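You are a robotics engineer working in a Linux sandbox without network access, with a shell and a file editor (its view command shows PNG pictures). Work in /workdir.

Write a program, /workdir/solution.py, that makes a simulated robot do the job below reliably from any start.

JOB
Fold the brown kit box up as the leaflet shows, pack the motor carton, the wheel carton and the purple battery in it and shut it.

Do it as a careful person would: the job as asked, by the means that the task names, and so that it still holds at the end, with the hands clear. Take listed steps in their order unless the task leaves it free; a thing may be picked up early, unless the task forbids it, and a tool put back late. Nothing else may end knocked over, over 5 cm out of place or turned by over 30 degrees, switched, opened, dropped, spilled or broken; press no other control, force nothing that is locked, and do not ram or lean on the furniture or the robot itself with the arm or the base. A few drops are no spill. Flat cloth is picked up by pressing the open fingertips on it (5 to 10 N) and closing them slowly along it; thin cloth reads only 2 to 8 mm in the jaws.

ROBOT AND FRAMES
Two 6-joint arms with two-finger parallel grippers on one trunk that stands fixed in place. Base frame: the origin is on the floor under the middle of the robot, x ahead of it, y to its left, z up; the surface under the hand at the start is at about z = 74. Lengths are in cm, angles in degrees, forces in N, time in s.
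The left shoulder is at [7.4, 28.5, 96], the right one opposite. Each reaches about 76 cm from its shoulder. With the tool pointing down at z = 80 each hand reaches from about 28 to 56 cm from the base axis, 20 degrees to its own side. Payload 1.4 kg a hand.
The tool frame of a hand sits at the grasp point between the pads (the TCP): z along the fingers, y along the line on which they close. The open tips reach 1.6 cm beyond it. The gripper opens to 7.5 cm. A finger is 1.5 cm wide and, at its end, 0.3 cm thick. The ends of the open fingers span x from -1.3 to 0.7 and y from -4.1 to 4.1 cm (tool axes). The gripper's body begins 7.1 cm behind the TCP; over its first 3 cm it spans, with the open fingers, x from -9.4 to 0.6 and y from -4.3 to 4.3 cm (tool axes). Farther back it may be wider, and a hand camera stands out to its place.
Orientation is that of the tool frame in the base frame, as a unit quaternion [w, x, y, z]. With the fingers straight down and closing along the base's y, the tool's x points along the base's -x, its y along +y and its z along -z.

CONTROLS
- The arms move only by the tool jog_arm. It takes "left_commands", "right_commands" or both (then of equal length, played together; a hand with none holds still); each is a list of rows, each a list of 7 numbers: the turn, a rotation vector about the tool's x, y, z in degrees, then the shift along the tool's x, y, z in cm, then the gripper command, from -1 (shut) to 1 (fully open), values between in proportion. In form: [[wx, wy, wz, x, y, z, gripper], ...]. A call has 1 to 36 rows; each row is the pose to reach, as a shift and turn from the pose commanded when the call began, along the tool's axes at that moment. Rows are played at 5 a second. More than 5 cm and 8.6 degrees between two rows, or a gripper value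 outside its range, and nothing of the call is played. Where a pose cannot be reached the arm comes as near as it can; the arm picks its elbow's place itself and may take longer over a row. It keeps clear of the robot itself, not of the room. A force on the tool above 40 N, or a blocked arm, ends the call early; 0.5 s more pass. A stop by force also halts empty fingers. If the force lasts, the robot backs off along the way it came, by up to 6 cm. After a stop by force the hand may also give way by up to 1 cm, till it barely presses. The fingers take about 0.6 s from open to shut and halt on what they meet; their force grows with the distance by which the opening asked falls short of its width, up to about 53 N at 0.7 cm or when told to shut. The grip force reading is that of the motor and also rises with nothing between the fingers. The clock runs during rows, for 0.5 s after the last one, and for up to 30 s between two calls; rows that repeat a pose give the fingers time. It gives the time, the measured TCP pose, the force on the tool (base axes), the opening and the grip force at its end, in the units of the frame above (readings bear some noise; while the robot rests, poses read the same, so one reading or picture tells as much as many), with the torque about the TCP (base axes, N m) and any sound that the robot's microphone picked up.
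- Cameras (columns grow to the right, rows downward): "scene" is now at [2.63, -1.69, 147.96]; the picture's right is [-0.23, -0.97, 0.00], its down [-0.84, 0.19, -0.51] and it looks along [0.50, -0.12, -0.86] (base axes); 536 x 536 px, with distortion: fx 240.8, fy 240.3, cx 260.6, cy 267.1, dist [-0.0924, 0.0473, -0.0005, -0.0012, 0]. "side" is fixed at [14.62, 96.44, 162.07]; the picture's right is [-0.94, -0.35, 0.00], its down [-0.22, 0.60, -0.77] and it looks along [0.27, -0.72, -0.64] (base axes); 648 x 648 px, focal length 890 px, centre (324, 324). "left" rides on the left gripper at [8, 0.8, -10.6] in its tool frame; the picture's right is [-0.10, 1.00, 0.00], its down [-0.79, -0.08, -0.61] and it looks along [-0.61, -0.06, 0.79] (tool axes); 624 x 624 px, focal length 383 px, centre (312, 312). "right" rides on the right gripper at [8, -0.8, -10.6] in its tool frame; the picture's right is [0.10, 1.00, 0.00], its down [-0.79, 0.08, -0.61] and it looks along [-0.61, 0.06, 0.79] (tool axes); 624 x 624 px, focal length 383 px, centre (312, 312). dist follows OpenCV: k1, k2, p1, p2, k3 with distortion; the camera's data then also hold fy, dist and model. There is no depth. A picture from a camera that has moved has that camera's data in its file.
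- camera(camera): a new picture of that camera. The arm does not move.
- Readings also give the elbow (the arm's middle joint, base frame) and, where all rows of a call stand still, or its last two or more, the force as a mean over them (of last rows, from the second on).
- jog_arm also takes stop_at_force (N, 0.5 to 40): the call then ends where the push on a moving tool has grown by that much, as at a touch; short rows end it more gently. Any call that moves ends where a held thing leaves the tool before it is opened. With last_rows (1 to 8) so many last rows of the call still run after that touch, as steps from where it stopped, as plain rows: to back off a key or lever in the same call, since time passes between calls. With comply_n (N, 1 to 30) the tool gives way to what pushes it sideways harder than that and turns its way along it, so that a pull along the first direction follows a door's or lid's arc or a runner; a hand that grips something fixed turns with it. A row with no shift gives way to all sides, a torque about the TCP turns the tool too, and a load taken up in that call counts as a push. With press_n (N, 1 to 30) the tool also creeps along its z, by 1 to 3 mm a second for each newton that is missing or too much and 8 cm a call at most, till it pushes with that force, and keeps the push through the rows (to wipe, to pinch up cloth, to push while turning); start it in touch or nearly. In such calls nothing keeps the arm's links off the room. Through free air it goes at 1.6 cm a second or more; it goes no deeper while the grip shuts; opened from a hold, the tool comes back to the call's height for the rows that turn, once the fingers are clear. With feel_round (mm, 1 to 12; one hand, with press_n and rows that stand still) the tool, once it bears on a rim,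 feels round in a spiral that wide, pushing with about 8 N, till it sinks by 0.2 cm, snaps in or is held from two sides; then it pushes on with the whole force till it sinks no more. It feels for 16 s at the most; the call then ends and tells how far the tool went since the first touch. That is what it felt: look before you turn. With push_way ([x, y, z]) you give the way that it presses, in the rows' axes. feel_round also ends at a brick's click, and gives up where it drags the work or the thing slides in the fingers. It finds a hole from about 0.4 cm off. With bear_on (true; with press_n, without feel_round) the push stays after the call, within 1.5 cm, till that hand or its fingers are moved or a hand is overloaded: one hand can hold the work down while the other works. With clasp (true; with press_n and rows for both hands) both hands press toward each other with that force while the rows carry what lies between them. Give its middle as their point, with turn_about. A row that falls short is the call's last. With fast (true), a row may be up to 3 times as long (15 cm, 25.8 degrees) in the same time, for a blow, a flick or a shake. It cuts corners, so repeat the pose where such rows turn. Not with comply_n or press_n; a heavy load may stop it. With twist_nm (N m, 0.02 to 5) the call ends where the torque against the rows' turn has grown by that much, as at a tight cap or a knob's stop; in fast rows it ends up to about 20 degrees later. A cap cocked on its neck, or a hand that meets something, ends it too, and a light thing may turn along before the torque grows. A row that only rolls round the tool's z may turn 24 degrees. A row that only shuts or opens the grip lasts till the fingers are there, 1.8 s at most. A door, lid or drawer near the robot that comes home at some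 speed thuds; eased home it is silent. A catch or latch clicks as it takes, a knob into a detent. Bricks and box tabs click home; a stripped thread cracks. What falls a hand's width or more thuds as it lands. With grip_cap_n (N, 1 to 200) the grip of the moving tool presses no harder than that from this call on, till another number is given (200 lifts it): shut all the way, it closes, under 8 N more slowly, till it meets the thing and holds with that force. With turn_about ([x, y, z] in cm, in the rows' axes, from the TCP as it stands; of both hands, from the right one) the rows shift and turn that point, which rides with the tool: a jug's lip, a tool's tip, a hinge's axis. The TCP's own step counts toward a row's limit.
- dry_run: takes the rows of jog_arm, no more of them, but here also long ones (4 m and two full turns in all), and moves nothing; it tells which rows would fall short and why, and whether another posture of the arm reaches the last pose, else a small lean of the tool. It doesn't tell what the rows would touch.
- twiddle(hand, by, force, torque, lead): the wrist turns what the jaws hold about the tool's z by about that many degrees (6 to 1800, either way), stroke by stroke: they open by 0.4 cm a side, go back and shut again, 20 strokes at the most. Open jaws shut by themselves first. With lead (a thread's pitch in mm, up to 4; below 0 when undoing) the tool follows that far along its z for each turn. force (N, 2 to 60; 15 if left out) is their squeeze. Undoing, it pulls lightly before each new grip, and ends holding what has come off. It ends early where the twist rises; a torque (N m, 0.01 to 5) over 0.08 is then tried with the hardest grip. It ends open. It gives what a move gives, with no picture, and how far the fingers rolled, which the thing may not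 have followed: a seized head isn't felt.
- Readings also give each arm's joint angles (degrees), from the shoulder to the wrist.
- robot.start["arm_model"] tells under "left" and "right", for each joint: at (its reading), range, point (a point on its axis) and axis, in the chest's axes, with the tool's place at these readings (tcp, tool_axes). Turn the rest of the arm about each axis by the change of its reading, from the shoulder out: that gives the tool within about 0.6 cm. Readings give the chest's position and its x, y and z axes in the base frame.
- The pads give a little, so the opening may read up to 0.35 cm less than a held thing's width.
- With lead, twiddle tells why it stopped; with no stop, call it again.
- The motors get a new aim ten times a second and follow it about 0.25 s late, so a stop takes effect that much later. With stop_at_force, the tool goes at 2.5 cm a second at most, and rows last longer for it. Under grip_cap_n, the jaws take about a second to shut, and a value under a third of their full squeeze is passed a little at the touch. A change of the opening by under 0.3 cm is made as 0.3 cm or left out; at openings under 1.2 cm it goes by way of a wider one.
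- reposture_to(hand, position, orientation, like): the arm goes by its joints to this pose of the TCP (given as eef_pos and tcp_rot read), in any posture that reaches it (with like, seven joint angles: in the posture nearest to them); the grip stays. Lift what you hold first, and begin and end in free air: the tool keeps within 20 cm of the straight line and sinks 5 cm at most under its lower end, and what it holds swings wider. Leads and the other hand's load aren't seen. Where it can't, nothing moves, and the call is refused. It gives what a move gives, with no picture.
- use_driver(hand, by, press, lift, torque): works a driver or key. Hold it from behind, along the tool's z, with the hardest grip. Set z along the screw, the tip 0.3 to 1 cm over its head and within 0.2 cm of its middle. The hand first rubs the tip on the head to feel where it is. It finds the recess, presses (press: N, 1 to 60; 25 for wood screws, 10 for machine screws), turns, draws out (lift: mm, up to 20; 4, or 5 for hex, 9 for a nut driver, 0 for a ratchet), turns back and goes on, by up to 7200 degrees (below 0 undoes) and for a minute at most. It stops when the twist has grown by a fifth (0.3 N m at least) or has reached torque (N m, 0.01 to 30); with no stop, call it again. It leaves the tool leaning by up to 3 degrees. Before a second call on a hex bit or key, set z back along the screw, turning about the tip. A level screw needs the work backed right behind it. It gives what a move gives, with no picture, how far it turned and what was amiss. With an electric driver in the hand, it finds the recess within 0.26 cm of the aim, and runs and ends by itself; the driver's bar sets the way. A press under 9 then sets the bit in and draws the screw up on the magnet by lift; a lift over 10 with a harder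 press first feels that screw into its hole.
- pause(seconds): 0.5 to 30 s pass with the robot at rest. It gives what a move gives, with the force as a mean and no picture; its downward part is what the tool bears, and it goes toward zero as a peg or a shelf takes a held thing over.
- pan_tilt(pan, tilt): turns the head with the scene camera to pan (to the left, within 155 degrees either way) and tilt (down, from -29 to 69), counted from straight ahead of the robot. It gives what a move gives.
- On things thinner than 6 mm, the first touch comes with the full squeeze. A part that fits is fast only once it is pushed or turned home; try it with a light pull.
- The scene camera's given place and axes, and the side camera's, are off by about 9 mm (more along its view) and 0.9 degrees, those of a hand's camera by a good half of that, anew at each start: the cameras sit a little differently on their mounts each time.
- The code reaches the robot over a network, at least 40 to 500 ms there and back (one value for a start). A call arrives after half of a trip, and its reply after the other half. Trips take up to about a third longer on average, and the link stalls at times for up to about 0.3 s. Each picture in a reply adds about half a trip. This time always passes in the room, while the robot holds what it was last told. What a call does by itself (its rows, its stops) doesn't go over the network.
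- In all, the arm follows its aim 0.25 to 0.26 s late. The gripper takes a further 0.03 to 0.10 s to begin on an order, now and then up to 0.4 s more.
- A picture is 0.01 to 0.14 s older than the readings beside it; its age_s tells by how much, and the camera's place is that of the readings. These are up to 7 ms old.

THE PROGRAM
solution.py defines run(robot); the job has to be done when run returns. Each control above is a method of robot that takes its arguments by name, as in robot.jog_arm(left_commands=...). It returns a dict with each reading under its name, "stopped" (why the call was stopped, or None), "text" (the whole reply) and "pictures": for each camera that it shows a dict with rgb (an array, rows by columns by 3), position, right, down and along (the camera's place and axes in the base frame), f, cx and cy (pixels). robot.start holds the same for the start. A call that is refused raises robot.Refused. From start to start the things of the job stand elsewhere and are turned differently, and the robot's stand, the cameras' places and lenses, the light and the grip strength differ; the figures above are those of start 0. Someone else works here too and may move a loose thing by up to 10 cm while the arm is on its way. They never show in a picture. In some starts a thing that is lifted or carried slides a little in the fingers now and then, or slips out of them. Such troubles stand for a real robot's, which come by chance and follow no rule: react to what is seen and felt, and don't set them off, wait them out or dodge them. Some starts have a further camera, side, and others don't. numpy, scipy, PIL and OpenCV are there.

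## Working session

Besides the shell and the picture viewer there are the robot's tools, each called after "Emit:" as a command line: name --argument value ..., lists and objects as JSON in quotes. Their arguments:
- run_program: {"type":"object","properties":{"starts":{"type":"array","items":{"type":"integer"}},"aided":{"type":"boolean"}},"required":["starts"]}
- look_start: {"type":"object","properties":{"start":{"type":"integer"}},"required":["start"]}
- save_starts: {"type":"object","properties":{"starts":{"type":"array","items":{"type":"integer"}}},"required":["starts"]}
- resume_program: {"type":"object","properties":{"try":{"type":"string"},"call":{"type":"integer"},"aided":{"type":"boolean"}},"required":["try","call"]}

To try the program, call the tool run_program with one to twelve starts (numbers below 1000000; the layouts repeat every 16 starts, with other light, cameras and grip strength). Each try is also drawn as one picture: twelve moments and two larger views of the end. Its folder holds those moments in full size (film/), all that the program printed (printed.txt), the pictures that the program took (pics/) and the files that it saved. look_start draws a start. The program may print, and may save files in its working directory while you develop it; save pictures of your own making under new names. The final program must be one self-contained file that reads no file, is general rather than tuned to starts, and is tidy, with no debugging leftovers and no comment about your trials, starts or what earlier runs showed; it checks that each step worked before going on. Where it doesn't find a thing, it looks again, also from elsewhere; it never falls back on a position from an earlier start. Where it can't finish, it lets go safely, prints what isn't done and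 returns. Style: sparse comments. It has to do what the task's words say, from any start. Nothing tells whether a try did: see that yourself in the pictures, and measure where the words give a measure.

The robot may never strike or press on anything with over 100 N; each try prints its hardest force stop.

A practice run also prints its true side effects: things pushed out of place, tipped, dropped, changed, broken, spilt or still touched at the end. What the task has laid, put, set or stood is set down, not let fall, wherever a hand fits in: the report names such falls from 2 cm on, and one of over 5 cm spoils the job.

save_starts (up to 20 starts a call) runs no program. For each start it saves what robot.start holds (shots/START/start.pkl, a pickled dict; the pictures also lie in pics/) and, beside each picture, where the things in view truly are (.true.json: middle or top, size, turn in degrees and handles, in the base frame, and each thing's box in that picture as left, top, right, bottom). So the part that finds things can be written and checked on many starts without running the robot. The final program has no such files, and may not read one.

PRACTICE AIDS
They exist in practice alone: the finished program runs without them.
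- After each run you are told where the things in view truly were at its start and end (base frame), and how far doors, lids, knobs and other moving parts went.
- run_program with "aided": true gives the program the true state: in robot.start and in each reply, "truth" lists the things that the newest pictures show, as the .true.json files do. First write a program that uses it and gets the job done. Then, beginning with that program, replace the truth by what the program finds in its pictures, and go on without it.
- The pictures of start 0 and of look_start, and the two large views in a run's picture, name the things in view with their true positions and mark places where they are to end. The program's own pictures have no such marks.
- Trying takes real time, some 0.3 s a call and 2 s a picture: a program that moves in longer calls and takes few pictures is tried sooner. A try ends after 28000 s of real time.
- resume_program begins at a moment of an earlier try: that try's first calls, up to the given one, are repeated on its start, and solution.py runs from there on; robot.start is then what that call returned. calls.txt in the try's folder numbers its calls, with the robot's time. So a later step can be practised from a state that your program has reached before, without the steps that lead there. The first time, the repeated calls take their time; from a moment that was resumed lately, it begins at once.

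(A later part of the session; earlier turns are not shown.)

```bash
cd /workdir; cat dev/sight.py dev/main.py dev/pack.py
```

```text
PARKED = {h: Aim((27, 42 * SIDE[h], 98), DOWN, OPEN) for h in HANDS}


class Box:
    """Where the box is believed to stand, and how far each panel is folded."""
    def __init__(s, *place):
        s.angles, s.repeats = {n: 0.0 for n in NAMES[1:]}, 0
        s.move(*place)

    def move(s, x, y, yaw, tilt=0.0):
        """The tilt is about the front wall's foot."""
        s.place, s.tilt, s.R = V(x, y, yaw), tilt, rot(Z, yaw) @ rot(X, tilt)
        s.o = V(x, y, TABLE) + (s.R - rot(Z, yaw)) @ V(0, 8.8, 0)

    def moved(s, *place):
        other = Box(*place)
        other.angles = dict(s.angles)
        return other

    def folded(s, angles):
        other = s.moved(*s.place, s.tilt)
        other.angles.update(angles)
        return other

    def top(s):
        return (placed(s.angles)[2] @ s.R[2]).max() + s.o[2]

    def at(s, *uvw):
        return s.o + s.R @ np.ravel(uvw)

    def local(s, p):
        return (p - s.o) @ s.R

    def aim(s, p, R, gap=0.0, F=(0, 0, 0), at=TIP):
        return Aim(s.at(p), s.R @ R, gap, s.R @ F, at)


def fit_blank(view, guesses, spread, sigmas):
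    """The camera's pose over the flat blank: score, pose, and the information on shifts and turns about a point ahead of it."""
    best = None
    ahead = view.R[:, 2] * 15
    for x, y, yaw in guesses:
        B = rot(Z, yaw)
        pivot, arm, R = B.T @ (view.p + ahead - (x, y, TABLE)), -B.T @ ahead, B.T @ view.R
        state = lambda d: ([(pivot + d[:3] + turned(d[3:]) @ arm, turned(d[3:]) @ R)], {})
        d, info, _, (score,) = refine([view], state, np.zeros(6), spread, sigmas)
        if best is None or score.sum() > best[0].sum():
            best = score, state(d)[0][0], info
    return best if len(best[0]) > 50 and best[0].mean() > 0.85 else None


def find_blank(body):
    """The flat blank as the scene camera places it, the view, and that camera's pose in the blank's frame."""
    for pan, tilt in ((None, None), (10, 55), (-10, 62), (25, 62)):
        if pan is not None:
            body.call('pan_tilt', pan=pan, tilt=tilt)
        view = body.view('scene')
        guesses = search(view, V(42, 8, TABLE), 26, np.arange(-180, 180, 2), 3)
        fit = fit_blank(view, guesses, V(3, 3, 1, 0.7, 0.7, 3), (2, 1.5, 1, 1))
        if fit:
            p, R = fit[1]
            yaw = rotvec(view.R @ R.T)[2]
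            aside = rot(Z, yaw) @ (p - R[:, 2] * p[2] / R[2, 2])
            return Box(*(view.ground(view.K[:2, 2], TABLE) - aside)[:2], yaw), view, fit[1]
    raise Trouble('the flat box was not found')


def fingertips(arm, views):
    """The ends of the open fingers in the picture and on the tool. The hand is dark in every view, and is masked from now on."""
    red = np.max([cv2.GaussianBlur(v.rgb[..., 0].astype(np.float32), (0, 0), 0.5) for v in views], 0)
    arm.blind = cv2.dilate((red < 0.58 * np.median(red[:len(red) // 3])).astype(np.uint8), np.ones((11, 11))) > 0
    ends, found = np.array([(0.5, s * (OPEN / 2 + 0.15), 1.55) for s in (-1, 1)]), []
    for corner in views[0].project(ends, views[0].eye).astype(int) - 40:
        w = cv2.resize(red[corner[1]:corner[1] + 90, corner[0]:corner[0] + 80], None, fx=4, fy=4, interpolation=cv2.INTER_CUBIC)
        dark = w < (np.percentile(w[200:], 5) + np.median(w[:200])) / 2
        labels = cv2.connectedComponents(cv2.morphologyEx(dark.astype(np.uint8), cv2.MORPH_OPEN, np.ones((9, 9))))[1]
        ys, xs = np.nonzero(labels == np.bincount(labels[-1], minlength=2)[1:].argmax() + 1)
        if not len(ys):
            raise Trouble('a fingertip does not show in its camera')
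        found.append(corner + V(xs[ys < ys.min() + 16].mean() + 0.5, ys.min()) / 4 - 0.5)
    return np.array(found), ends


def survey_poses(arm, box, count):
    """Poses over the blank that differ widely in their joints, the first looking straight down."""
    poses = []
    for v, out, across, roll in itertools.product((-6, 8), (0.1, 0.5, 0.9), (-0.5, 0, 0.5), (-90, -45, 0, 45, 90)):
        target = box.at(0, v, 0)
        radial = unit(target - (6, 30 * SIDE[arm.name], TABLE))
        R = tool(radial * out + np.cross(Z, radial) * across - Z, rot(Z, roll) @ -radial)
        aim = Aim(target - R[:, 2] * 11 / math.sqrt(-R[2, 2]) - R[:, 0] * 2, R, OPEN)
        parts = aim.p + np.array([(8, 0, -12), (-9, 0, -12), (0, 0, -20)]) @ R.T
        if arm.free(aim, 12) and parts[:, 0].min() > 24 and parts[:, 2].min() > TABLE + 10:
            poses.append((aim, arm.joints(aim), (R @ V(-0.3, 0, 0.95))[2]))
    if len(poses) < count:
        raise Trouble(f'the box is out of the {arm.name} hand\'s reach')
    chosen = [min(poses, key=lambda p: p[2])]
    while len(chosen) < count:
        chosen.append(max(poses, key=lambda p: min(np.linalg.norm((p[1] - c[1]) * (2, 2, 2, 1, 1, 0.6)) for c in chosen)))
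    return [c[0] for c in chosen]


def adjust(body, box, rough, sightings, tips):
    """Fits the joints' errors, the cameras' mounts and the blank's place to all that was seen."""
    def misses(x):
        B, out = rot(Z, x[2]), [(x[:3] - rough) / (1.5, 1.5, 0.9)]
        for h, errors in zip(HANDS, x[3:].reshape(2, 12)):
            out.append(errors / np.repeat([3.5, 0.5, 0.5], [6, 3, 3]))
            for view, (p, R), weight in sightings[h]:
                P, C = view.arm.camera(view.q, view.eye, errors[:6], errors[6:])
                P, C = B.T @ (P - (*x[:2], TABLE)), B.T @ C
                out.append(weight @ np.r_[P + 15 * C[:, 2] - p - 15 * R[:, 2], rotvec(C @ R.T)])
            if h in tips:
                view, pixels, ends = tips[h]
                out.append((view.project(ends, (view.eye[0] + errors[6:9], turned(errors[9:]) @ view.eye[1])) - pixels).ravel())
        return np.concatenate(out)
    x = np.concatenate([box.place] + [np.r_[a.offset, a.mount] for a in body.arm.values()])
    x = least_squares(misses, x, loss='soft_l1', f_scale=2.0, x_scale='jac', max_nfev=30).x
    box.move(*x[:3])
    for arm, errors in zip(body.arm.values(), x[3:].reshape(2, 12)):
        arm.offset, arm.mount = errors[:6], errors[6:]
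        arm.aim = Aim(*fk(arm.name, arm.sent - arm.way * arm.slack + arm.sag + arm.offset), arm.aim.gap, at=np.zeros(3)).on(TIP)
    return misses(x)


def calibrate(body, box):
    rough, sightings, tips = box.place, {h: [] for h in HANDS}, {}
    for h, arm in body.arm.items():
        views = []
        for aim in survey_poses(arm, box, 10):
            body.swing(**{h: aim})
            view = body.view(h)
            views.append(view)
            fit = fit_blank(view, [box.place], V(1, 1, 1, 2, 2, 2), (6, 4, 3, 2, 1.5, 1)) if sightings[h] else None
            fit = fit or fit_blank(view, search(view, box.o, 7, box.place[2] + np.arange(-12, 13, 1.5), 4), V(3, 3, 3, 6, 6, 3), (10, 8, 6, 4, 3, 2, 1.5, 1, 1))
            if fit:
                noise = np.linalg.inv(fit[2] + 1e-3 * np.eye(6)) + np.diag(np.repeat([0.12, 0.3], 3) ** 2)
                sightings[h].append((view, fit[1], np.linalg.cholesky(np.linalg.inv(noise)).T))
                if len(sightings[h]) >= 6:
                    tips[h] = (view, *fingertips(arm, views))
                m = adjust(body, box, rough, sightings, tips)
                print(h, len(fit[0]), round(fit[0].mean(), 2), 'rms', np.sqrt((m ** 2).mean()).round(2), arm.offset.round(1), arm.mount.round(2), box.place.round(2))  #DEV
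            else: print(h, 'missed')  #DEV
            if h in tips:
                break
        else:
            raise Trouble(f'the {h} camera did not make out the flat box')
        body.swing(**{h: PARKED[h]})


class Table:
    """The x of the table's near edge and of the leaflet's foot, and the places (x, y) that the tray and the leaflet cover."""
    ys = np.arange(-36, 46, 0.5)

    def __init__(s, view, box):
        P = np.stack(np.broadcast_arrays(*np.meshgrid(np.arange(12, 80, 0.5), s.ys), TABLE), -1)
        red, blue = (view.sample(view.rgb[..., k].astype(np.float32), view.project(P)) + 8 for k in (0, 2))
        warm = 1 - blue / red
        usual = lambda a: np.median(a[(abs(P[..., 0] - box.o[0]) < 8) & (warm > 0.25)])
        wood = ((warm > 0.7 * usual(warm)) & (red > 0.4 * usual(red))).mean(0)
        rise = np.convolve(wood, np.repeat([1, -1], 6), 'same')
        s.edge = P[0, np.argmax(rise[:60]), 0] + 1.0
        beside = (P[..., 0] > s.edge + 1) & (abs(box.local(P)[..., :2] - (0, 7.4)) > (12, 25)).any(-1)
        solid = lambda mask: cv2.morphologyEx((mask & beside).astype(np.uint8), cv2.MORPH_OPEN, np.ones((3, 3))) > 0
        white = solid((warm < 0.7 * usual(warm)) & (blue > 1.3 * usual(blue)) & (P[..., 0] > 44))
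        s.things = P[solid(warm < 0.1) | white][:, :2]
        labels = cv2.connectedComponents(white.astype(np.uint8))[1]
        leaflet = labels == np.bincount(labels[white], minlength=2)[1:].argmax() + 1
        s.foot = cv2.erode(np.where(leaflet, P[..., 0], 200).min(1), np.ones((17, 1))).ravel()

    def before_leaflet(s, points):
        """How far the points keep from the leaflet, which leans back by about 28 degrees and is 27 cm high."""
        x, y, z = (points - TABLE * Z).T
        return np.maximum((np.interp(y, s.ys, s.foot) - x) * 0.88 + z * 0.47, z - 27)

    def gap(s, place, low, high):
        """How far the things keep from a rectangle in the frame of a box at that place; below zero if they reach into it."""
        q = (s.things - place[:2]) @ rot(Z, place[2])[:2, :2]
        return np.maximum(low - q, q - high).max(1).min(initial=9)

    def spot(s, box, x, y, near, low, high):
        """The place closest to (x, y) that lies `near` behind the edge and has the rectangle free; None if the box stands about as well."""
        def cost(p):
            short = np.maximum([s.edge + near - p[0], -s.gap(p, low, high)], 0)
            return ((p[0] - x) / 3) ** 2 + ((p[1] - y) / 3.5) ** 2 + (((p[2] + 180) % 360 - 180) / 5) ** 2 + (short * (short + 1.5)).sum()
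        best = min((V(a, b, 0) for a in np.arange(32, 46.1, 0.5) for b in np.arange(4, 19.1, 0.5)), key=cost)
        return best if cost(box.place) > cost(best) + 1.5 else None


def survey(body):
    """Finds the blank, calibrates both arms and the scene camera on it, and maps the table."""
    for h in HANDS:
        body.settle(h, PARKED[h])
    box, view, _ = find_blank(body)
    for _ in range(3):
        body.use(Table(view, box))
        before, failure = box.place, 'the blank does not lie still'
        try:
            calibrate(body, box)
        except Trouble as why:
            before, failure = before + 99, why
            body.recover()
            body.swing(**PARKED)
        again, view, (p, R) = find_blank(body)
        print('scene', before, again.place, box.place)  #DEV
        if (abs(again.place - before) < (0.6, 0.6, 1.5)).all():
            body.head = view.p, view.R = box.at(p), box.R @ R
            return box, body.use(Table(view, box))
        box = again
    raise Trouble(failure)


ITEMS = {'motor carton': (6.2, 3.2, 3.0), 'wheel carton': (4.4, 4.4, 2.4), 'purple battery': (4.8, 2.6, 1.7)}


class Item:
    """A thing to pack: its length, width and height as it lies, the middle of its underside, and its turn."""
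    def __init__(s, name):
        s.name, s.size, s.foot, s.yaw = name, V(*ITEMS[name]), None, 0.0

    def __str__(s):
        return s.name

    def put(s, foot, yaw):
        s.foot, s.yaw = foot, yaw

    def corners(s):
        return s.foot + np.array(list(itertools.product((-0.5, 0.5), (-0.5, 0.5), (0, 1)))) * s.size @ rot(Z, s.yaw).T

    def packed(s, box):
        q = box.local(s.corners())
        return (abs(q[:, :2] - (0, 0.5)) < (7.7, 6.7)).all() and q[:, 2].max() < 4.3

    def crowded(s, grip):
        return 0


def off(box, goal, reach=1.5, turn=5):
    d = box.place - goal[:3]
    return np.hypot(*d[:2]) > reach or abs((d[2] + 180) % 360 - 180) > turn


def shut(box):
    return slope(box) > 172 and box.angles['back wall'] > 80


def tray_step(box, table):
    """The next step while the front wall is not locked."""
    A = box.angles
    far = np.interp(A['right side'], (35, 50, 75), (17, 15.5, 13.5))
    goal = table.spot(box, 38.5, 12, 8 if A['right side'] < 72 and A['left side'] < 12 else 13.5, (-14, -23), (far, 34))
    if goal is not None and A['front wall'] < 10:
        return drag, table, goal
    for side, start in (('right', start_far_side), ('left', start_near_side)):
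        if A[side + ' side'] < 12:
            return (press_side, 'right') if side == 'left' and A['right side'] < 72 else (start,)
        if A[side + ' side'] < 40:
            return raise_side, side
    for side in ('right', 'left'):
        if A[side + ' side'] < (78 if A[side + ' front ear'] > 75 else 82):
            return press_side, side
    for side in HANDS:
        if A[side + ' front ear'] < 75:
            return fold_front_ear, side
    return (start_front,) if A['front wall'] < 9 else (roll_front,)


def lid_step(body, box, table):
    """The next step for back wall and lid, and where the box should stand for it."""
    A, place = box.angles, table.spot(box, 39, 10, 13.5, (-12, -14), (16, 34))
    for side in HANDS:
        if A[side + ' back ear'] < 78:
            return place, fold_back_ear, side
    for side in HANDS:
        if A[side + ' lid wing'] < 62:
            return (place, raise_back) if slope(box) < 25 else (wing_pose(body, box, table), fold_wing, side)
    if A['lid flap'] < 58:
        return place, fold_flap
    for side in HANDS:
        if A[side + ' lid wing'] < 89.5:
            return place, press_wing, side
    if slope(box) < 28:
        return place, lift_lid
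    return table.spot(box, 38, 7, 11, (-12, -14), (14, 30)), None


def next_step(body, box, table, items):
    if box.angles['inner wall'] < 85:
        return tray_step(box, table)
    if not shut(box):
        goal, *step = lid_step(body, box, table)
        goal = np.append(box.place if goal is None else goal, 0)[:4]
        if off(box, goal, 2.5, 7) or abs(box.tilt - goal[3]) > 6:
            step = slide, *goal
        if step[0]:
            return step if holding(body, box) else (take_box,)
        if holding(body, box):
            return release_box,
        for item in items:
            if not item.packed(box):
                return pack, item
        return shut_lid,


def work(body):
    box, table = survey(body)
    items = [Item(name) for name in ITEMS]
    proceed(body, box, table, items)


def proceed(body, box, table, items):
    tries, last = {}, None
    while step := next_step(body, box, table, items):
        action, *arguments = step
        name = ' '.join([action.__name__.replace('_', ' ')] + [str(a) for a in arguments if isinstance(a, (str, Item))])
        tries[name] = tries.get(name, 0) + 1
        if tries[name] > (14 if action in (drag, slide, take_box) else 8 if action in (start_far_side, press_side) else 4):
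            raise Trouble(f'could not {name}')
        if action not in (drag, slide, take_box):
            box.repeats, last = (box.repeats + 1) * (name == last), name
        if begin_step(body, box, name, arguments, items): return  #DEV
        try:
            action(body, box, *arguments)
        except Trouble as why:
            print(f'{name}: {why}')
            body.recover(('left',) if holding(body, box) else HANDS)
        if action is not take_box:
            look(body, box, items)


SLOTS_IN_BOX = {'motor carton': (3.8, 0.8), 'wheel carton': (-3.4, 3.2), 'purple battery': (-3.4, -2.8)}


def item_grip(point, heading, tilt, gap, side=0.0):
    """The jaws about a thing on the surface at that point, with the fingers pointing along the heading and down."""
    ahead = rot(Z, heading) @ X
    return Aim(point + 1.15 * Z, rot(ahead, side) @ tool(ahead * sin(tilt) - Z * cos(tilt), -ahead), gap, at=V(-0.2, 0, 1.0))


def choose_grip(arm, item):
    """The grip on the thing that is in reach and least askew, and the width that it shuts on."""
    options = []
    for quarter, tilt, side in itertools.product(range(4), (22, 29, 36), (0, 9, -9, 18, -18)):
        width = item.size[1 - quarter % 2]
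        grip = item_grip(item.foot, item.yaw + 90 * quarter, tilt, min(width + 2.4, OPEN), side)
        room = min(arm.room(grip), arm.room(grip.shifted(8 * Z)))
        cost = abs(side) / 9 + (tilt - 22) / 14 + 0.2 * width + 2 * (width > 5.5) + max(12 - room, 0) / 3 + 2 * item.crowded(grip) + 5 * (not arm.free(grip))
        options.append((cost, len(options), grip, width))
    return min(options)[2:]


def pack(body, box, item):
    """Sets a thing down at its place in the box. It is sighted anew before the fingers go down."""
    arm = body.arm['right']
    for _ in range(4):
        grip, width = choose_grip(arm, item)
        above = grip.shifted(-3 * grip.R[:, 2] + 5 * Z)
        if np.linalg.norm(arm.aim.tcp - above.tcp) < 2 and np.linalg.norm(rotvec(arm.aim.R.T @ above.R)) < 25:
            break
        body.swing(right=above.but(gap=OPEN))
        sight_item(body, box, item, 'right')
    else:
        raise Trouble(f'the {item.name} does not lie still')
    body.go(right=[grip.shifted(4 * Z), grip], step=1.2, hold=1)
    held = grip.but(gap=0)
    body.go(right=held, hold=6, grip_cap_n=30)
    state(body, box, f'gripped {width}', 'right')  #DEV
    if abs(arm.gap - width + 0.1) > 0.6:
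        raise Trouble(f'the {item.name} was missed')
    slot = item_grip(box.at(*SLOTS_IN_BOX[item.name], CARD), box.place[2] + 90, 24, 0)
    body.go(right=held.shifted(7 * Z), carrying=True)
    body.go(right=slot.shifted(7.5 * Z), by_joints=True, carrying=True, hold=2)
    body.go(right=[slot.shifted(Z), slot.but(F=-3 * Z)], step=0.8, hold=2, carrying=True)
    state(body, box, 'set', 'right')  #DEV
    if abs(arm.gap - width + 0.1) > 0.8:
        raise Trouble(f'the {item.name} was lost on the way')
    free = slot.but(gap=min(width + 1.4, OPEN))
    body.go(right=[slot, free, free, free.shifted(4 * Z), free.shifted(8 * Z)], rows=2, grip_cap_n=200)
    item.put(box.at(*SLOTS_IN_BOX[item.name], CARD), box.place[2] + 90 * (width == item.size[1]))
```

```bash
cd /workdir; cat dev/debug.py dev/mock.py dev/e54.py mk.py o.sh dev/lib.py
```

```text
import builtins, pickle, time, base64, zlib, traceback
np.set_printoptions(suppress=True, linewidth=220, precision=2)
_out = open('out.txt', 'w')
def print(*a):
    builtins.print(*a, file=_out, flush=True)

class D:
    T, fresh, log, pics, calls, clock, last, cps = {}, [], [], [], 0, 0.0, None, {}

def _back():
    t = D.T['brown kit box']
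    q = (V(*D.T['lid']['centre']) - t['centre']) @ rot(Z, t['yaw']) @ rot(X, t['tilt'])
    def miss(b):
        R, o = frames({'back wall': b, 'lid': D.T['lid']['now']})['lid']
        return np.linalg.norm((R @ V(0, 21.625, 0.15) + o - (0, 0, 0.15) - q)[1:])
    D.T['back wall'] = dict(D.T.get('back wall', {}), now=float(min(np.arange(-45, 100, 0.5), key=miss)))

def _note(r):
    for t in r.get('truth') or []:
        D.T[t['name'].replace('brown kit box ', '')] = t
    D.fresh = [t['name'].replace('brown kit box ', '') for t in r.get('truth') or []]
    if 'brown kit box' in D.fresh:
        _sides()
        if 'lid' in D.fresh and 'back wall' not in D.fresh: _back(); D.fresh.append('back wall')
    if 'clock' in r: D.clock = r['clock']
    if 'left_eef_pos' in r: D.last = r

_call = Body.call
def _logged(s, control, **kw):
    r = _call(s, control, **kw)
    D.calls += 1
    _note(r)
    D.log.append((D.calls, control, {k: v for k, v in r.items() if k not in ('pictures', 'truth', 'text')}))
    if control == 'camera':
        D.pics.append(dict(call=D.calls, cam=kw['camera'], pic=r['pictures'][kw['camera']], blind=getattr(s.arm.get(kw['camera']), 'blind', False)))
    else:
        for line in r['text'].split('\n'):
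            k = line.split(':')[0]
            if not (k.startswith(('left_', 'right_', 'chest', 'head', 'clock')) or 'joints allow' in k or 'so far' in k):
                print('   !!', D.calls, line)
    return r
Body.call = _logged

def _sides():
    t = D.T['brown kit box']; R = rot(Z, t['yaw']) @ rot(X, t['tilt'] * (t['tilt'] > 1.5))
    for side, sg in (('left', -1), ('right', 1)):
        for e in (' front ear', ' back ear'):
            if side + ' side' not in D.fresh and side + e in D.fresh:
                q, a = (V(*D.T[side + e]['pivot']) - t['centre']) @ R, V(*D.T[side + e]['axis']) @ R
                a = a * np.sign(a[0] * (q[0] - sg * 9.15) + a[2] * q[2])
                D.T[side + ' side'] = dict(now=math.degrees(math.atan2(a[2], sg * a[0]))); D.fresh.append(side + ' side')

def true_box(box):
    t = D.T['brown kit box']
    tilt = t['tilt'] if t['tilt'] > 1.5 else 0
    box.move(*(V(*t['centre']) + rot(Z, t['yaw']) @ V(0, 8.8 * (1 - cos(tilt)) + 0.15 * sin(tilt), 0))[:2], t['yaw'], tilt)
    for n in NAMES[1:]:
        if n in D.fresh and 'now' in D.T[n]: box.angles[n] = D.T[n]['now']

SHORT = {n: ''.join(w[0] for w in n.split()).upper() for n in NAMES}
SHORT.update({'lid': 'LID', 'lid flap': 'FLAP'})
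def state(body, box, tag='', *hands):
    t = D.T.get('brown kit box')
    msg = f"[{D.calls} {D.clock:.0f}s] {tag}:"
    if t:
        d = box.local(V(*t['centre']) + (*D.gauge[:2], 0))
        msg += f" box {d[0]:.1f} {d[1]:.1f} {d[2]:.1f} y{(t['yaw'] + D.gauge[2] - box.place[2] + 180) % 360 - 180:.0f} t{t['tilt']:.0f} | " + ' '.join(f"{SHORT[n]} {D.T[n]['now']:.0f}" for n in NAMES if n in D.fresh and not (box.angles['inner wall'] > 85 and n in LOCKED and abs(D.T[n]['now'] - LOCKED[n]) < 4) and 'now' in D.T[n] and abs(D.T[n]['now']) > 2.5)
    f = lambda v: ','.join(f'{x:.1f}' for x in v)
    for h in hands:
        a = body.arm[h]
        msg += f" | {h[0]} {f(box.local(a.place()))} e {f((a.place() - a.aim.p) @ box.R)} F {','.join(f'{x:.0f}' for x in a.force() @ box.R)} g {a.gap:.1f}/{D.last[h + '_gripper_force']:.0f}"
    print(msg)
    D.cps[D.calls] = snapshot(body, box)

def snapshot(body, box):
    arms = {h: dict(vars(a), aim=dict(vars(a.aim)), table=None, blind=np.packbits(a.blind)) for h, a in body.arm.items()}
    return pickle.dumps(dict(arms=arms, box=vars(box), calls=D.calls, T=D.T, gauge=D.gauge, head=body.head, table=D.table and vars(D.table), items=[vars(i) for i in D.items]))

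def restore(robot):
    S = pickle.loads(zlib.decompress(base64.b64decode(SAVED)))
    body = Body.__new__(Body); body.robot = robot; body.arm = {}; body.head = S.get('head')
    for h, d in S['arms'].items():
        a = body.arm[h] = Arm.__new__(Arm); a.unsure = True; a.blind = False; a.table = None; vars(a).update(d); a.aim = Aim(**d['aim'])
        if getattr(a.blind, 'dtype', 0) == np.uint8: a.blind = np.unpackbits(a.blind).reshape(624, 624) > 0 if len(a.blind) > 1 else False
    box = Box(0, 0, 0); vars(box).update(S['box'])
    D.calls, D.T, D.gauge = S['calls'], S['T'], S.get('gauge', np.zeros(3))
    D.table = Table.__new__(Table); vars(D.table).update(S.get('table') or dict(edge=23, things=np.zeros((0, 2))))
    if not hasattr(D.table, 'foot'): D.table.foot = np.full(len(Table.ys), D.table.things[D.table.things[:, 1] > 0, 0].min(initial=61))
    for a in body.arm.values(): a.table = D.table
    D.items = [Item(n) for n in ITEMS]
    for i, d in zip(D.items, S.get('items', ())): vars(i).update(d)
    if 'lid' in D.T: _back()
    if type(robot).__name__ == 'Mock': robot.resume(body, D.T)
    return body, box

def begin(robot):
    body = Body(robot)
    D.items = [Item(n) for n in ITEMS]
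    if MOCK(body):
        for h in HANDS: body.settle(h, PARKED[h])
        box = Box(0, 0, 0); true_box(box); D.table = Table.__new__(Table); vars(D.table).update(robot.table)
        for a in body.arm.values(): a.table = D.table
    else:
        box, D.table = survey(body)
        print('edge', D.table.edge, 'foot', D.table.foot[::20], [a.offset.round(1) for a in body.arm.values()])
    if D.T: t = D.T['brown kit box']; D.gauge = box.place - (*t['centre'][:2], t['yaw']); print('gauge', D.gauge)
    if P.get('aided'): true_items()
    return body, box

def run(robot):
    _note(robot.start)
    D.side = 'side' in robot.start.get('pictures', {}) or globals().get('HAS_SIDE')
    body = None
    try:
        body, box = restore(robot) if 'SAVED' in globals() else begin(robot)
        if type(robot).__name__ == 'Mock': robot.body, robot.box = body, box
        exp(body, box)
    except Trouble as e:
        print('FAILED', e, [f'{f.name}:{f.lineno}' for f in traceback.extract_tb(e.__traceback__)][1:4])
        if body: state(body, box, 'at failure', *HANDS)
    finally:
        pickle.dump((D.log, D.pics, D.looks), open('log.pkl', 'wb'))
        pickle.dump(D.cps, open('cps.pkl', 'wb'))

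MOCK = lambda body: type(body.robot).__name__ == 'Mock'
D.table, D.items, D.looks, D.step, D.gauge = None, [], [], '', np.zeros(3)

def begin_step(body, box, name, arguments, items):
    D.step = name
    D.cps[D.calls] = snapshot(body, box)
    print(f'## {D.calls} {name}', *[np.round(a, 1) for a in arguments if isinstance(a, (float, int, np.ndarray))])
    return any(name.startswith(k) for k in P.get('stop', ()))

def true_items():
    for i in D.items:
        t = D.T.get(i.name)
        if t: i.put(V(*t['centre'][:2] + D.gauge[:2], t['foot_top_z'][0]), t['yaw'])

def gather(body, box, cameras):
    views = []
    for c in cameras:
        v = body.view(c); D.seen |= set(D.fresh); D.pics[-1]['pose'] = v.p, v.R
        views.append(v)
    return views

def keep(body, box, kind, first):
    D.fresh = list(D.seen)
    D.looks.append(dict(kind=kind, step=D.step, call=D.calls, pics=list(range(first, len(D.pics))), box=pickle.loads(pickle.dumps(vars(box))), items=[dict(vars(i)) for i in D.items],
                        truth={n: D.T[n] for n in D.seen}, gauge=D.gauge))

def look(body, box, items=()):
    hands, views, first, D.seen = ('left',) if holding(body, box) else HANDS, [], len(D.pics), set()
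    for x in (5, -7):
        home(body, box, hands, x)
        if not MOCK(body): views += gather(body, box, hands)
    if MOCK(body): return
    views += gather(body, box, ['scene'])
    keep(body, box, 'box', first)
    state(body, box, 'look')
    true_box(box); true_items()
    box.move(*(box.place + D.gauge), box.tilt)
    for v in views: v.error = (0.15, 0.3) if v.arm else (0.3, 0.3)
    before = box.place
    scores, poses = polish(views, box, [], (8, 6, 4, 3, 2, 1.5, 1))
    print('     seen', (box.place - before).round(1), ' '.join(f'{len(s)}/{s.mean():.1f}' for s in scores if len(s)))

def sight_item(body, box, item, camera):
    if MOCK(body): return
    first, D.seen = len(D.pics), set()
    gather(body, box, [camera]); keep(body, box, item.name, first); true_items()
import sys, json, glob, os, runpy, pickle
sys.path.insert(0,'/workdir/dev')
from kin import *
import coll
class Mock:
    body=None
    class Refused(Exception): pass
    def __init__(s, n):
        s.start=pickle.load(open(f'/workdir/shots/{n}/start.pkl','rb'))
        T={}
        for f in glob.glob(f'/workdir/shots/{n}/pics/*.true.json'):
            for t in json.load(open(f))['things']: T[t['name']]=t
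        if len(sys.argv)>4: T['brown kit box']['centre'][:2]=map(float,sys.argv[2:4]); T['brown kit box']['yaw']=float(sys.argv[4])
        s.start['truth']=list(T.values()); s.trace=[]; s.near={}
        t=T['blue parts tray']; g=np.array([(a,b,0) for a in np.arange(-5.75,6,.5) for b in np.arange(-12,12.1,.5)])@rot(Z,t['yaw']).T+t['centre']
        far=[67,66,61,60.5,54,70,66,59.5,49,51,58,58.5,62,52,70,68][n%16]
        s.table=dict(edge=[26,27,26.5,22.5,21.5,29.5,28.5,22.5,18,20,22,23,21.5,21.5,29,25][n%16],foot=np.where(np.arange(-36,46,.5)>-9,far,999.),things=np.vstack([g[:,:2],[(far,y) for y in range(-8,36)]]))
        s.items=[T[k]['centre'] for k in ('motor carton','wheel carton','purple battery')]
        s.cur=dict(s.start,text='clock: 0'); s.P={h:(np.array(s.start[h+'_eef_pos']),quat_R(s.start[h+'_tcp_rot'])) for h in HANDS}
    def resume(s, body, T):
        s.cur['truth']=list(T.values())
        for h,a in body.arm.items(): s.P[h]=fk(h,a.sent); s.put(h,*fk(h,a.q))
    def put(s,h,p,R): s.cur[h+'_eef_pos']=list(p); s.cur[h+'_tcp_rot']=R_quat(R)
    def reposture_to(s,hand,position,orientation):
        s.P[hand]=np.array(position),quat_R(orientation); s.put(hand,*s.P[hand]); return dict(s.cur)
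    def jog_arm(s, left_commands=None, right_commands=None, **kw):
        if 'part' not in sys._getframe(3).f_locals: return dict(s.cur)
        part=sys._getframe(3).f_locals['part']; hands=sys._getframe(3).f_locals['hands']; body=sys._getframe(3).f_locals['s']
        f=sys._getframe(3); 
        while f.f_code.co_name in ('play','go','swing','<lambda>','push','land','leave'): f=f.f_back
        for row in part:
            Q={h:(row[hands.index(h)][0],row[hands.index(h)][2]) if h in hands else (body.arm[h].sent,body.arm[h].aim) for h in HANDS}
            A={h:ik(h,Q[h][1].tcp,Q[h][1].R) for h in HANDS}; g={h:Q[h][1].gap for h in HANDS}
            v=[coll.apart(A['left'],A['right'],*g.values()),coll.apart(Q['left'][0],Q['right'][0],*g.values()),min(min(coll.plate(h,A[h],g[h]),coll.plate(h,Q[h][0],g[h])) for h in HANDS),min(coll.floor(h,A[h],g[h]) for h in HANDS),min(body.arm[h].room(Q[h][1]) for h in HANDS),0,coll.items(A['right'],g['right'],s.items) if f.f_code.co_name!='pack' else 9]
            k=f"""{f.f_globals['D'].step}/{f.f_code.co_name}:{f.f_lineno}:{f.f_locals.get("side",f.f_locals.get("name",""))}"""; s.near[k]=np.minimum(s.near.get(k,99),v)
        off=np.max([abs(r[0]-body.arm[h].joints(r[2])) for row in part for h,r in zip(hands,row)],0); s.near[k][5]=min(s.near[k][5],-max(np.linalg.norm(rotvec(fk(h,r[0])[1].T@fk(h,body.arm[h].joints(r[2]))[1])) for h,r in zip(hands,part[-1])))
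        if os.environ.get('OFF') and off.max()>9: print(sys._getframe(1).f_globals['D'].calls+1,k,off.round(0),np.max([np.linalg.norm(fk(h,r[0])[0]-fk(h,body.arm[h].joints(r[2]))[0]) for row in part for h,r in zip(hands,row)]).round(1))
        for row in part: s.trace.append({h:(dict(vars(row[hands.index(h)][2])) if h in hands else dict(vars(body.arm[h].aim))) for h in HANDS})
        for h,rows in (('left',left_commands),('right',right_commands)):
            if rows is None: continue
            assert 1<=len(rows)<=36
            p0,R0=s.P[h]; pp,Rp=p0,R0
            for row in rows:
                R=R0@turned(row[:3]); p=p0+R0@row[3:6]
                k=3 if kw.get('fast') else 1
                assert np.linalg.norm(p-pp)<=5*k and np.linalg.norm(rotvec(R.T@Rp))<=8.6*k, ('row too long',np.linalg.norm(p-pp),np.linalg.norm(rotvec(R.T@Rp)))
                pp,Rp=p,R
            s.P[h]=(p,R); s.put(h,*fk(h,body.arm[h].joints(part[-1][hands.index(h)][2]))); s.cur[h+'_finger_gap']=(rows[-1][6]+1)*3.75 or (f.f_locals['width'] if f.f_code.co_name=='pack' else 0.9 if h=='right' and (f.f_code.co_name=='take_box' or s.cur[h+'_finger_gap']==0.9) else 0.2)
        s.cur['clock']+=len(part)*0.2+0.7
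        return dict(s.cur)
    def camera(s,camera): return dict(pictures={camera:s.start['pictures'].get(camera,s.start['pictures']['scene'])},truth=s.cur['truth'])
    def pause(s,seconds): return s.cur
    def pan_tilt(s,**k): return s.cur
if __name__=='__main__':
    os.chdir('/workdir/tmp')
    m=Mock(int(sys.argv[1])); runpy.run_path(os.environ.get('SOL','/workdir/solution.py'))['run'](m); pickle.dump(m.trace,open('trace.pkl','wb'))
    bad=[l for l in open('out.txt') if 'FAILED' in l or 'cannot' in l or 'missed' in l or 'no room' in l or 'out of' in l][:3]
    print(bad or 'mock ok', round(m.cur['clock']))
    for k,v in m.near.items():
        if (v<(2,1.5,1,0.5,4,-18,0.5)).any(): print('  near',k,'arms/sent/plate/table/joint/endlag/items',v.round(1))
P.update(aided=1)
def exp(body, box):
    proceed(body, box, D.table, D.items)
#!/usr/bin/env python3
# mk.py exp.py [run checkpoint]
import sys, base64, zlib, glob, os, pickle
mods=[m for m in ('kin','model','see','body','sight','look','job','pack','main','debug') if os.path.exists(f'/workdir/dev/{m}.py')]
s=''.join(open(f'/workdir/dev/{m}.py').read() for m in mods)+'\n\n'+open(f'/workdir/dev/{sys.argv[1]}.py').read()
if len(sys.argv)>2:
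    d=glob.glob(f'/workdir/runs/{sys.argv[2]}*')[0]; k=sys.argv[3]; raw=open(f'{d}/cp_{k}.pkl','rb').read() if os.path.exists(f'{d}/cp_{k}.pkl') else pickle.load(open(f'{d}/cps.pkl','rb'))[int(k) if k.isdigit() else k]
    n=int(d.split('start')[1])
    s+=f'\nSAVED={base64.b64encode(zlib.compress(raw))!r}\nHAS_SIDE={os.path.exists(d+"/pics/000_side.png") or os.path.exists(f"/workdir/shots/{n}/pics/000_side.png")}\n'
    print('resume',os.path.basename(d),pickle.loads(raw)['calls'])
open('/workdir/solution.py','w').write(s)
#!/bin/bash
# o.sh run [from-call] [to-call]: compact log
for d in runs/$1*; do echo "=== $d"; grep -v '^left [0-9]\|^right [0-9]\|^scene' $d/out.txt | awk -v a=${2:-0} -v b=${3:-99999} '/^## /{n=$2} n>=a&&n<=b||/^FAILED/' | sed 's/ 0\.[12] y/ y/; s/ t0 |/ |/; s/: box/:/; s/-0\.0/0/g; s/\b0\.0/0/g; s/, approached as far as the arm can//; s/; the commanded pose.*//' | cut -c1-${W:-190}; tail -3 $d/printed.txt | cut -c1-200; done
import sys; sys.path.insert(0,'/workdir/dev')
import sys,pickle,json,glob,os,time
for _f in ('kin','model','see','body','sight','look','job'): exec(open(f'/workdir/dev/{_f}.py').read())
np.set_printoptions(suppress=True,linewidth=200,precision=2)
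def draw(view,pose,angles,scores=None,edges=None,k=1):
    im=cv2.resize(view.rgb[...,::-1],None,fx=k,fy=k,interpolation=cv2.INTER_CUBIC).copy()
    e=Edges(view,pose,angles,2); sc=e.score(np.zeros(len(e.ids)))
    for p,s in zip(e.uv,sc): cv2.circle(im,(int((p[0]+.5)*k*8-4),int((p[1]+.5)*k*8-4)),10,(0,255,0) if s>0.3 else (0,0,255) if s<-0.3 else (0,255,255),-1,cv2.LINE_AA,3)
    return im
def grid(ims,cols,sz=None,out='/workdir/tmp/a.png'):
    ims=[cv2.resize(i,(sz,sz),interpolation=cv2.INTER_AREA) if sz else i for i in ims]
    while len(ims)%cols: ims.append(ims[0]*0)
    cv2.imwrite(out,np.vstack([np.hstack(ims[i:i+cols]) for i in range(0,len(ims),cols)]))
def start(n): return pickle.load(open(f'/workdir/shots/{n}/start.pkl','rb'))
def truth(n):
    return {t['name'].replace('brown kit box ',''):t for f in glob.glob(f'/workdir/shots/{n}/pics/*.true.json') for t in json.load(open(f))['things']}
def truebox(T): t=T['brown kit box']; return Box(*t['centre'][:2],t['yaw'])
def loadpic(f):
    d=json.load(open(f.replace('.png','.json'))); d['rgb']=cv2.imread(f)[...,::-1].copy(); return d
def fill(T):
    """True angles of all panels, with parents derived from their children."""
    t=T['brown kit box']; tilt=t['tilt'] if t['tilt']>1.5 else 0
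    c,s=math.cos(math.radians(tilt)),math.sin(math.radians(tilt))
    b=Box(*(V(*t['centre'])+rot(Z,t['yaw'])@V(0,8.8*(1-c)+0.15*s,0))[:2],t['yaw'],tilt); A={}
    for n in NAMES[1:]:
        if n in T and 'now' in T[n]: A[n]=T[n]['now']
    for side,sg in (('left',-1),('right',1)):
        for e in (' front ear',' back ear'):
            if side+' side' not in A and side+e in T:
                q=b.local(V(*T[side+e]['pivot'])); a=V(*T[side+e]['axis'])@b.R; a*=np.sign(a[0]*(q[0]-sg*9.15)+a[2]*(q[2]-0.15))
                A[side+' side']=math.degrees(math.atan2(a[2],sg*a[0]))
    return b,A
def looks(run):
    L,P,K=pickle.load(open(glob.glob(f'/workdir/runs/{run}*')[0]+'/log.pkl','rb')); out=[]
    for k in K:
        views=[]
        for i in k['pics']:
            v=View(P[i]['pic']); v.p,v.R=P[i]['pose']; v=cardish(v); v.free*=~np.array(P[i].get('blind',False)); v.cam=P[i]['cam']; views.append(v)
        box=Box(0,0,0); vars(box).update(k['box']); out.append(dict(k,views=views,box=box))
    return out
```

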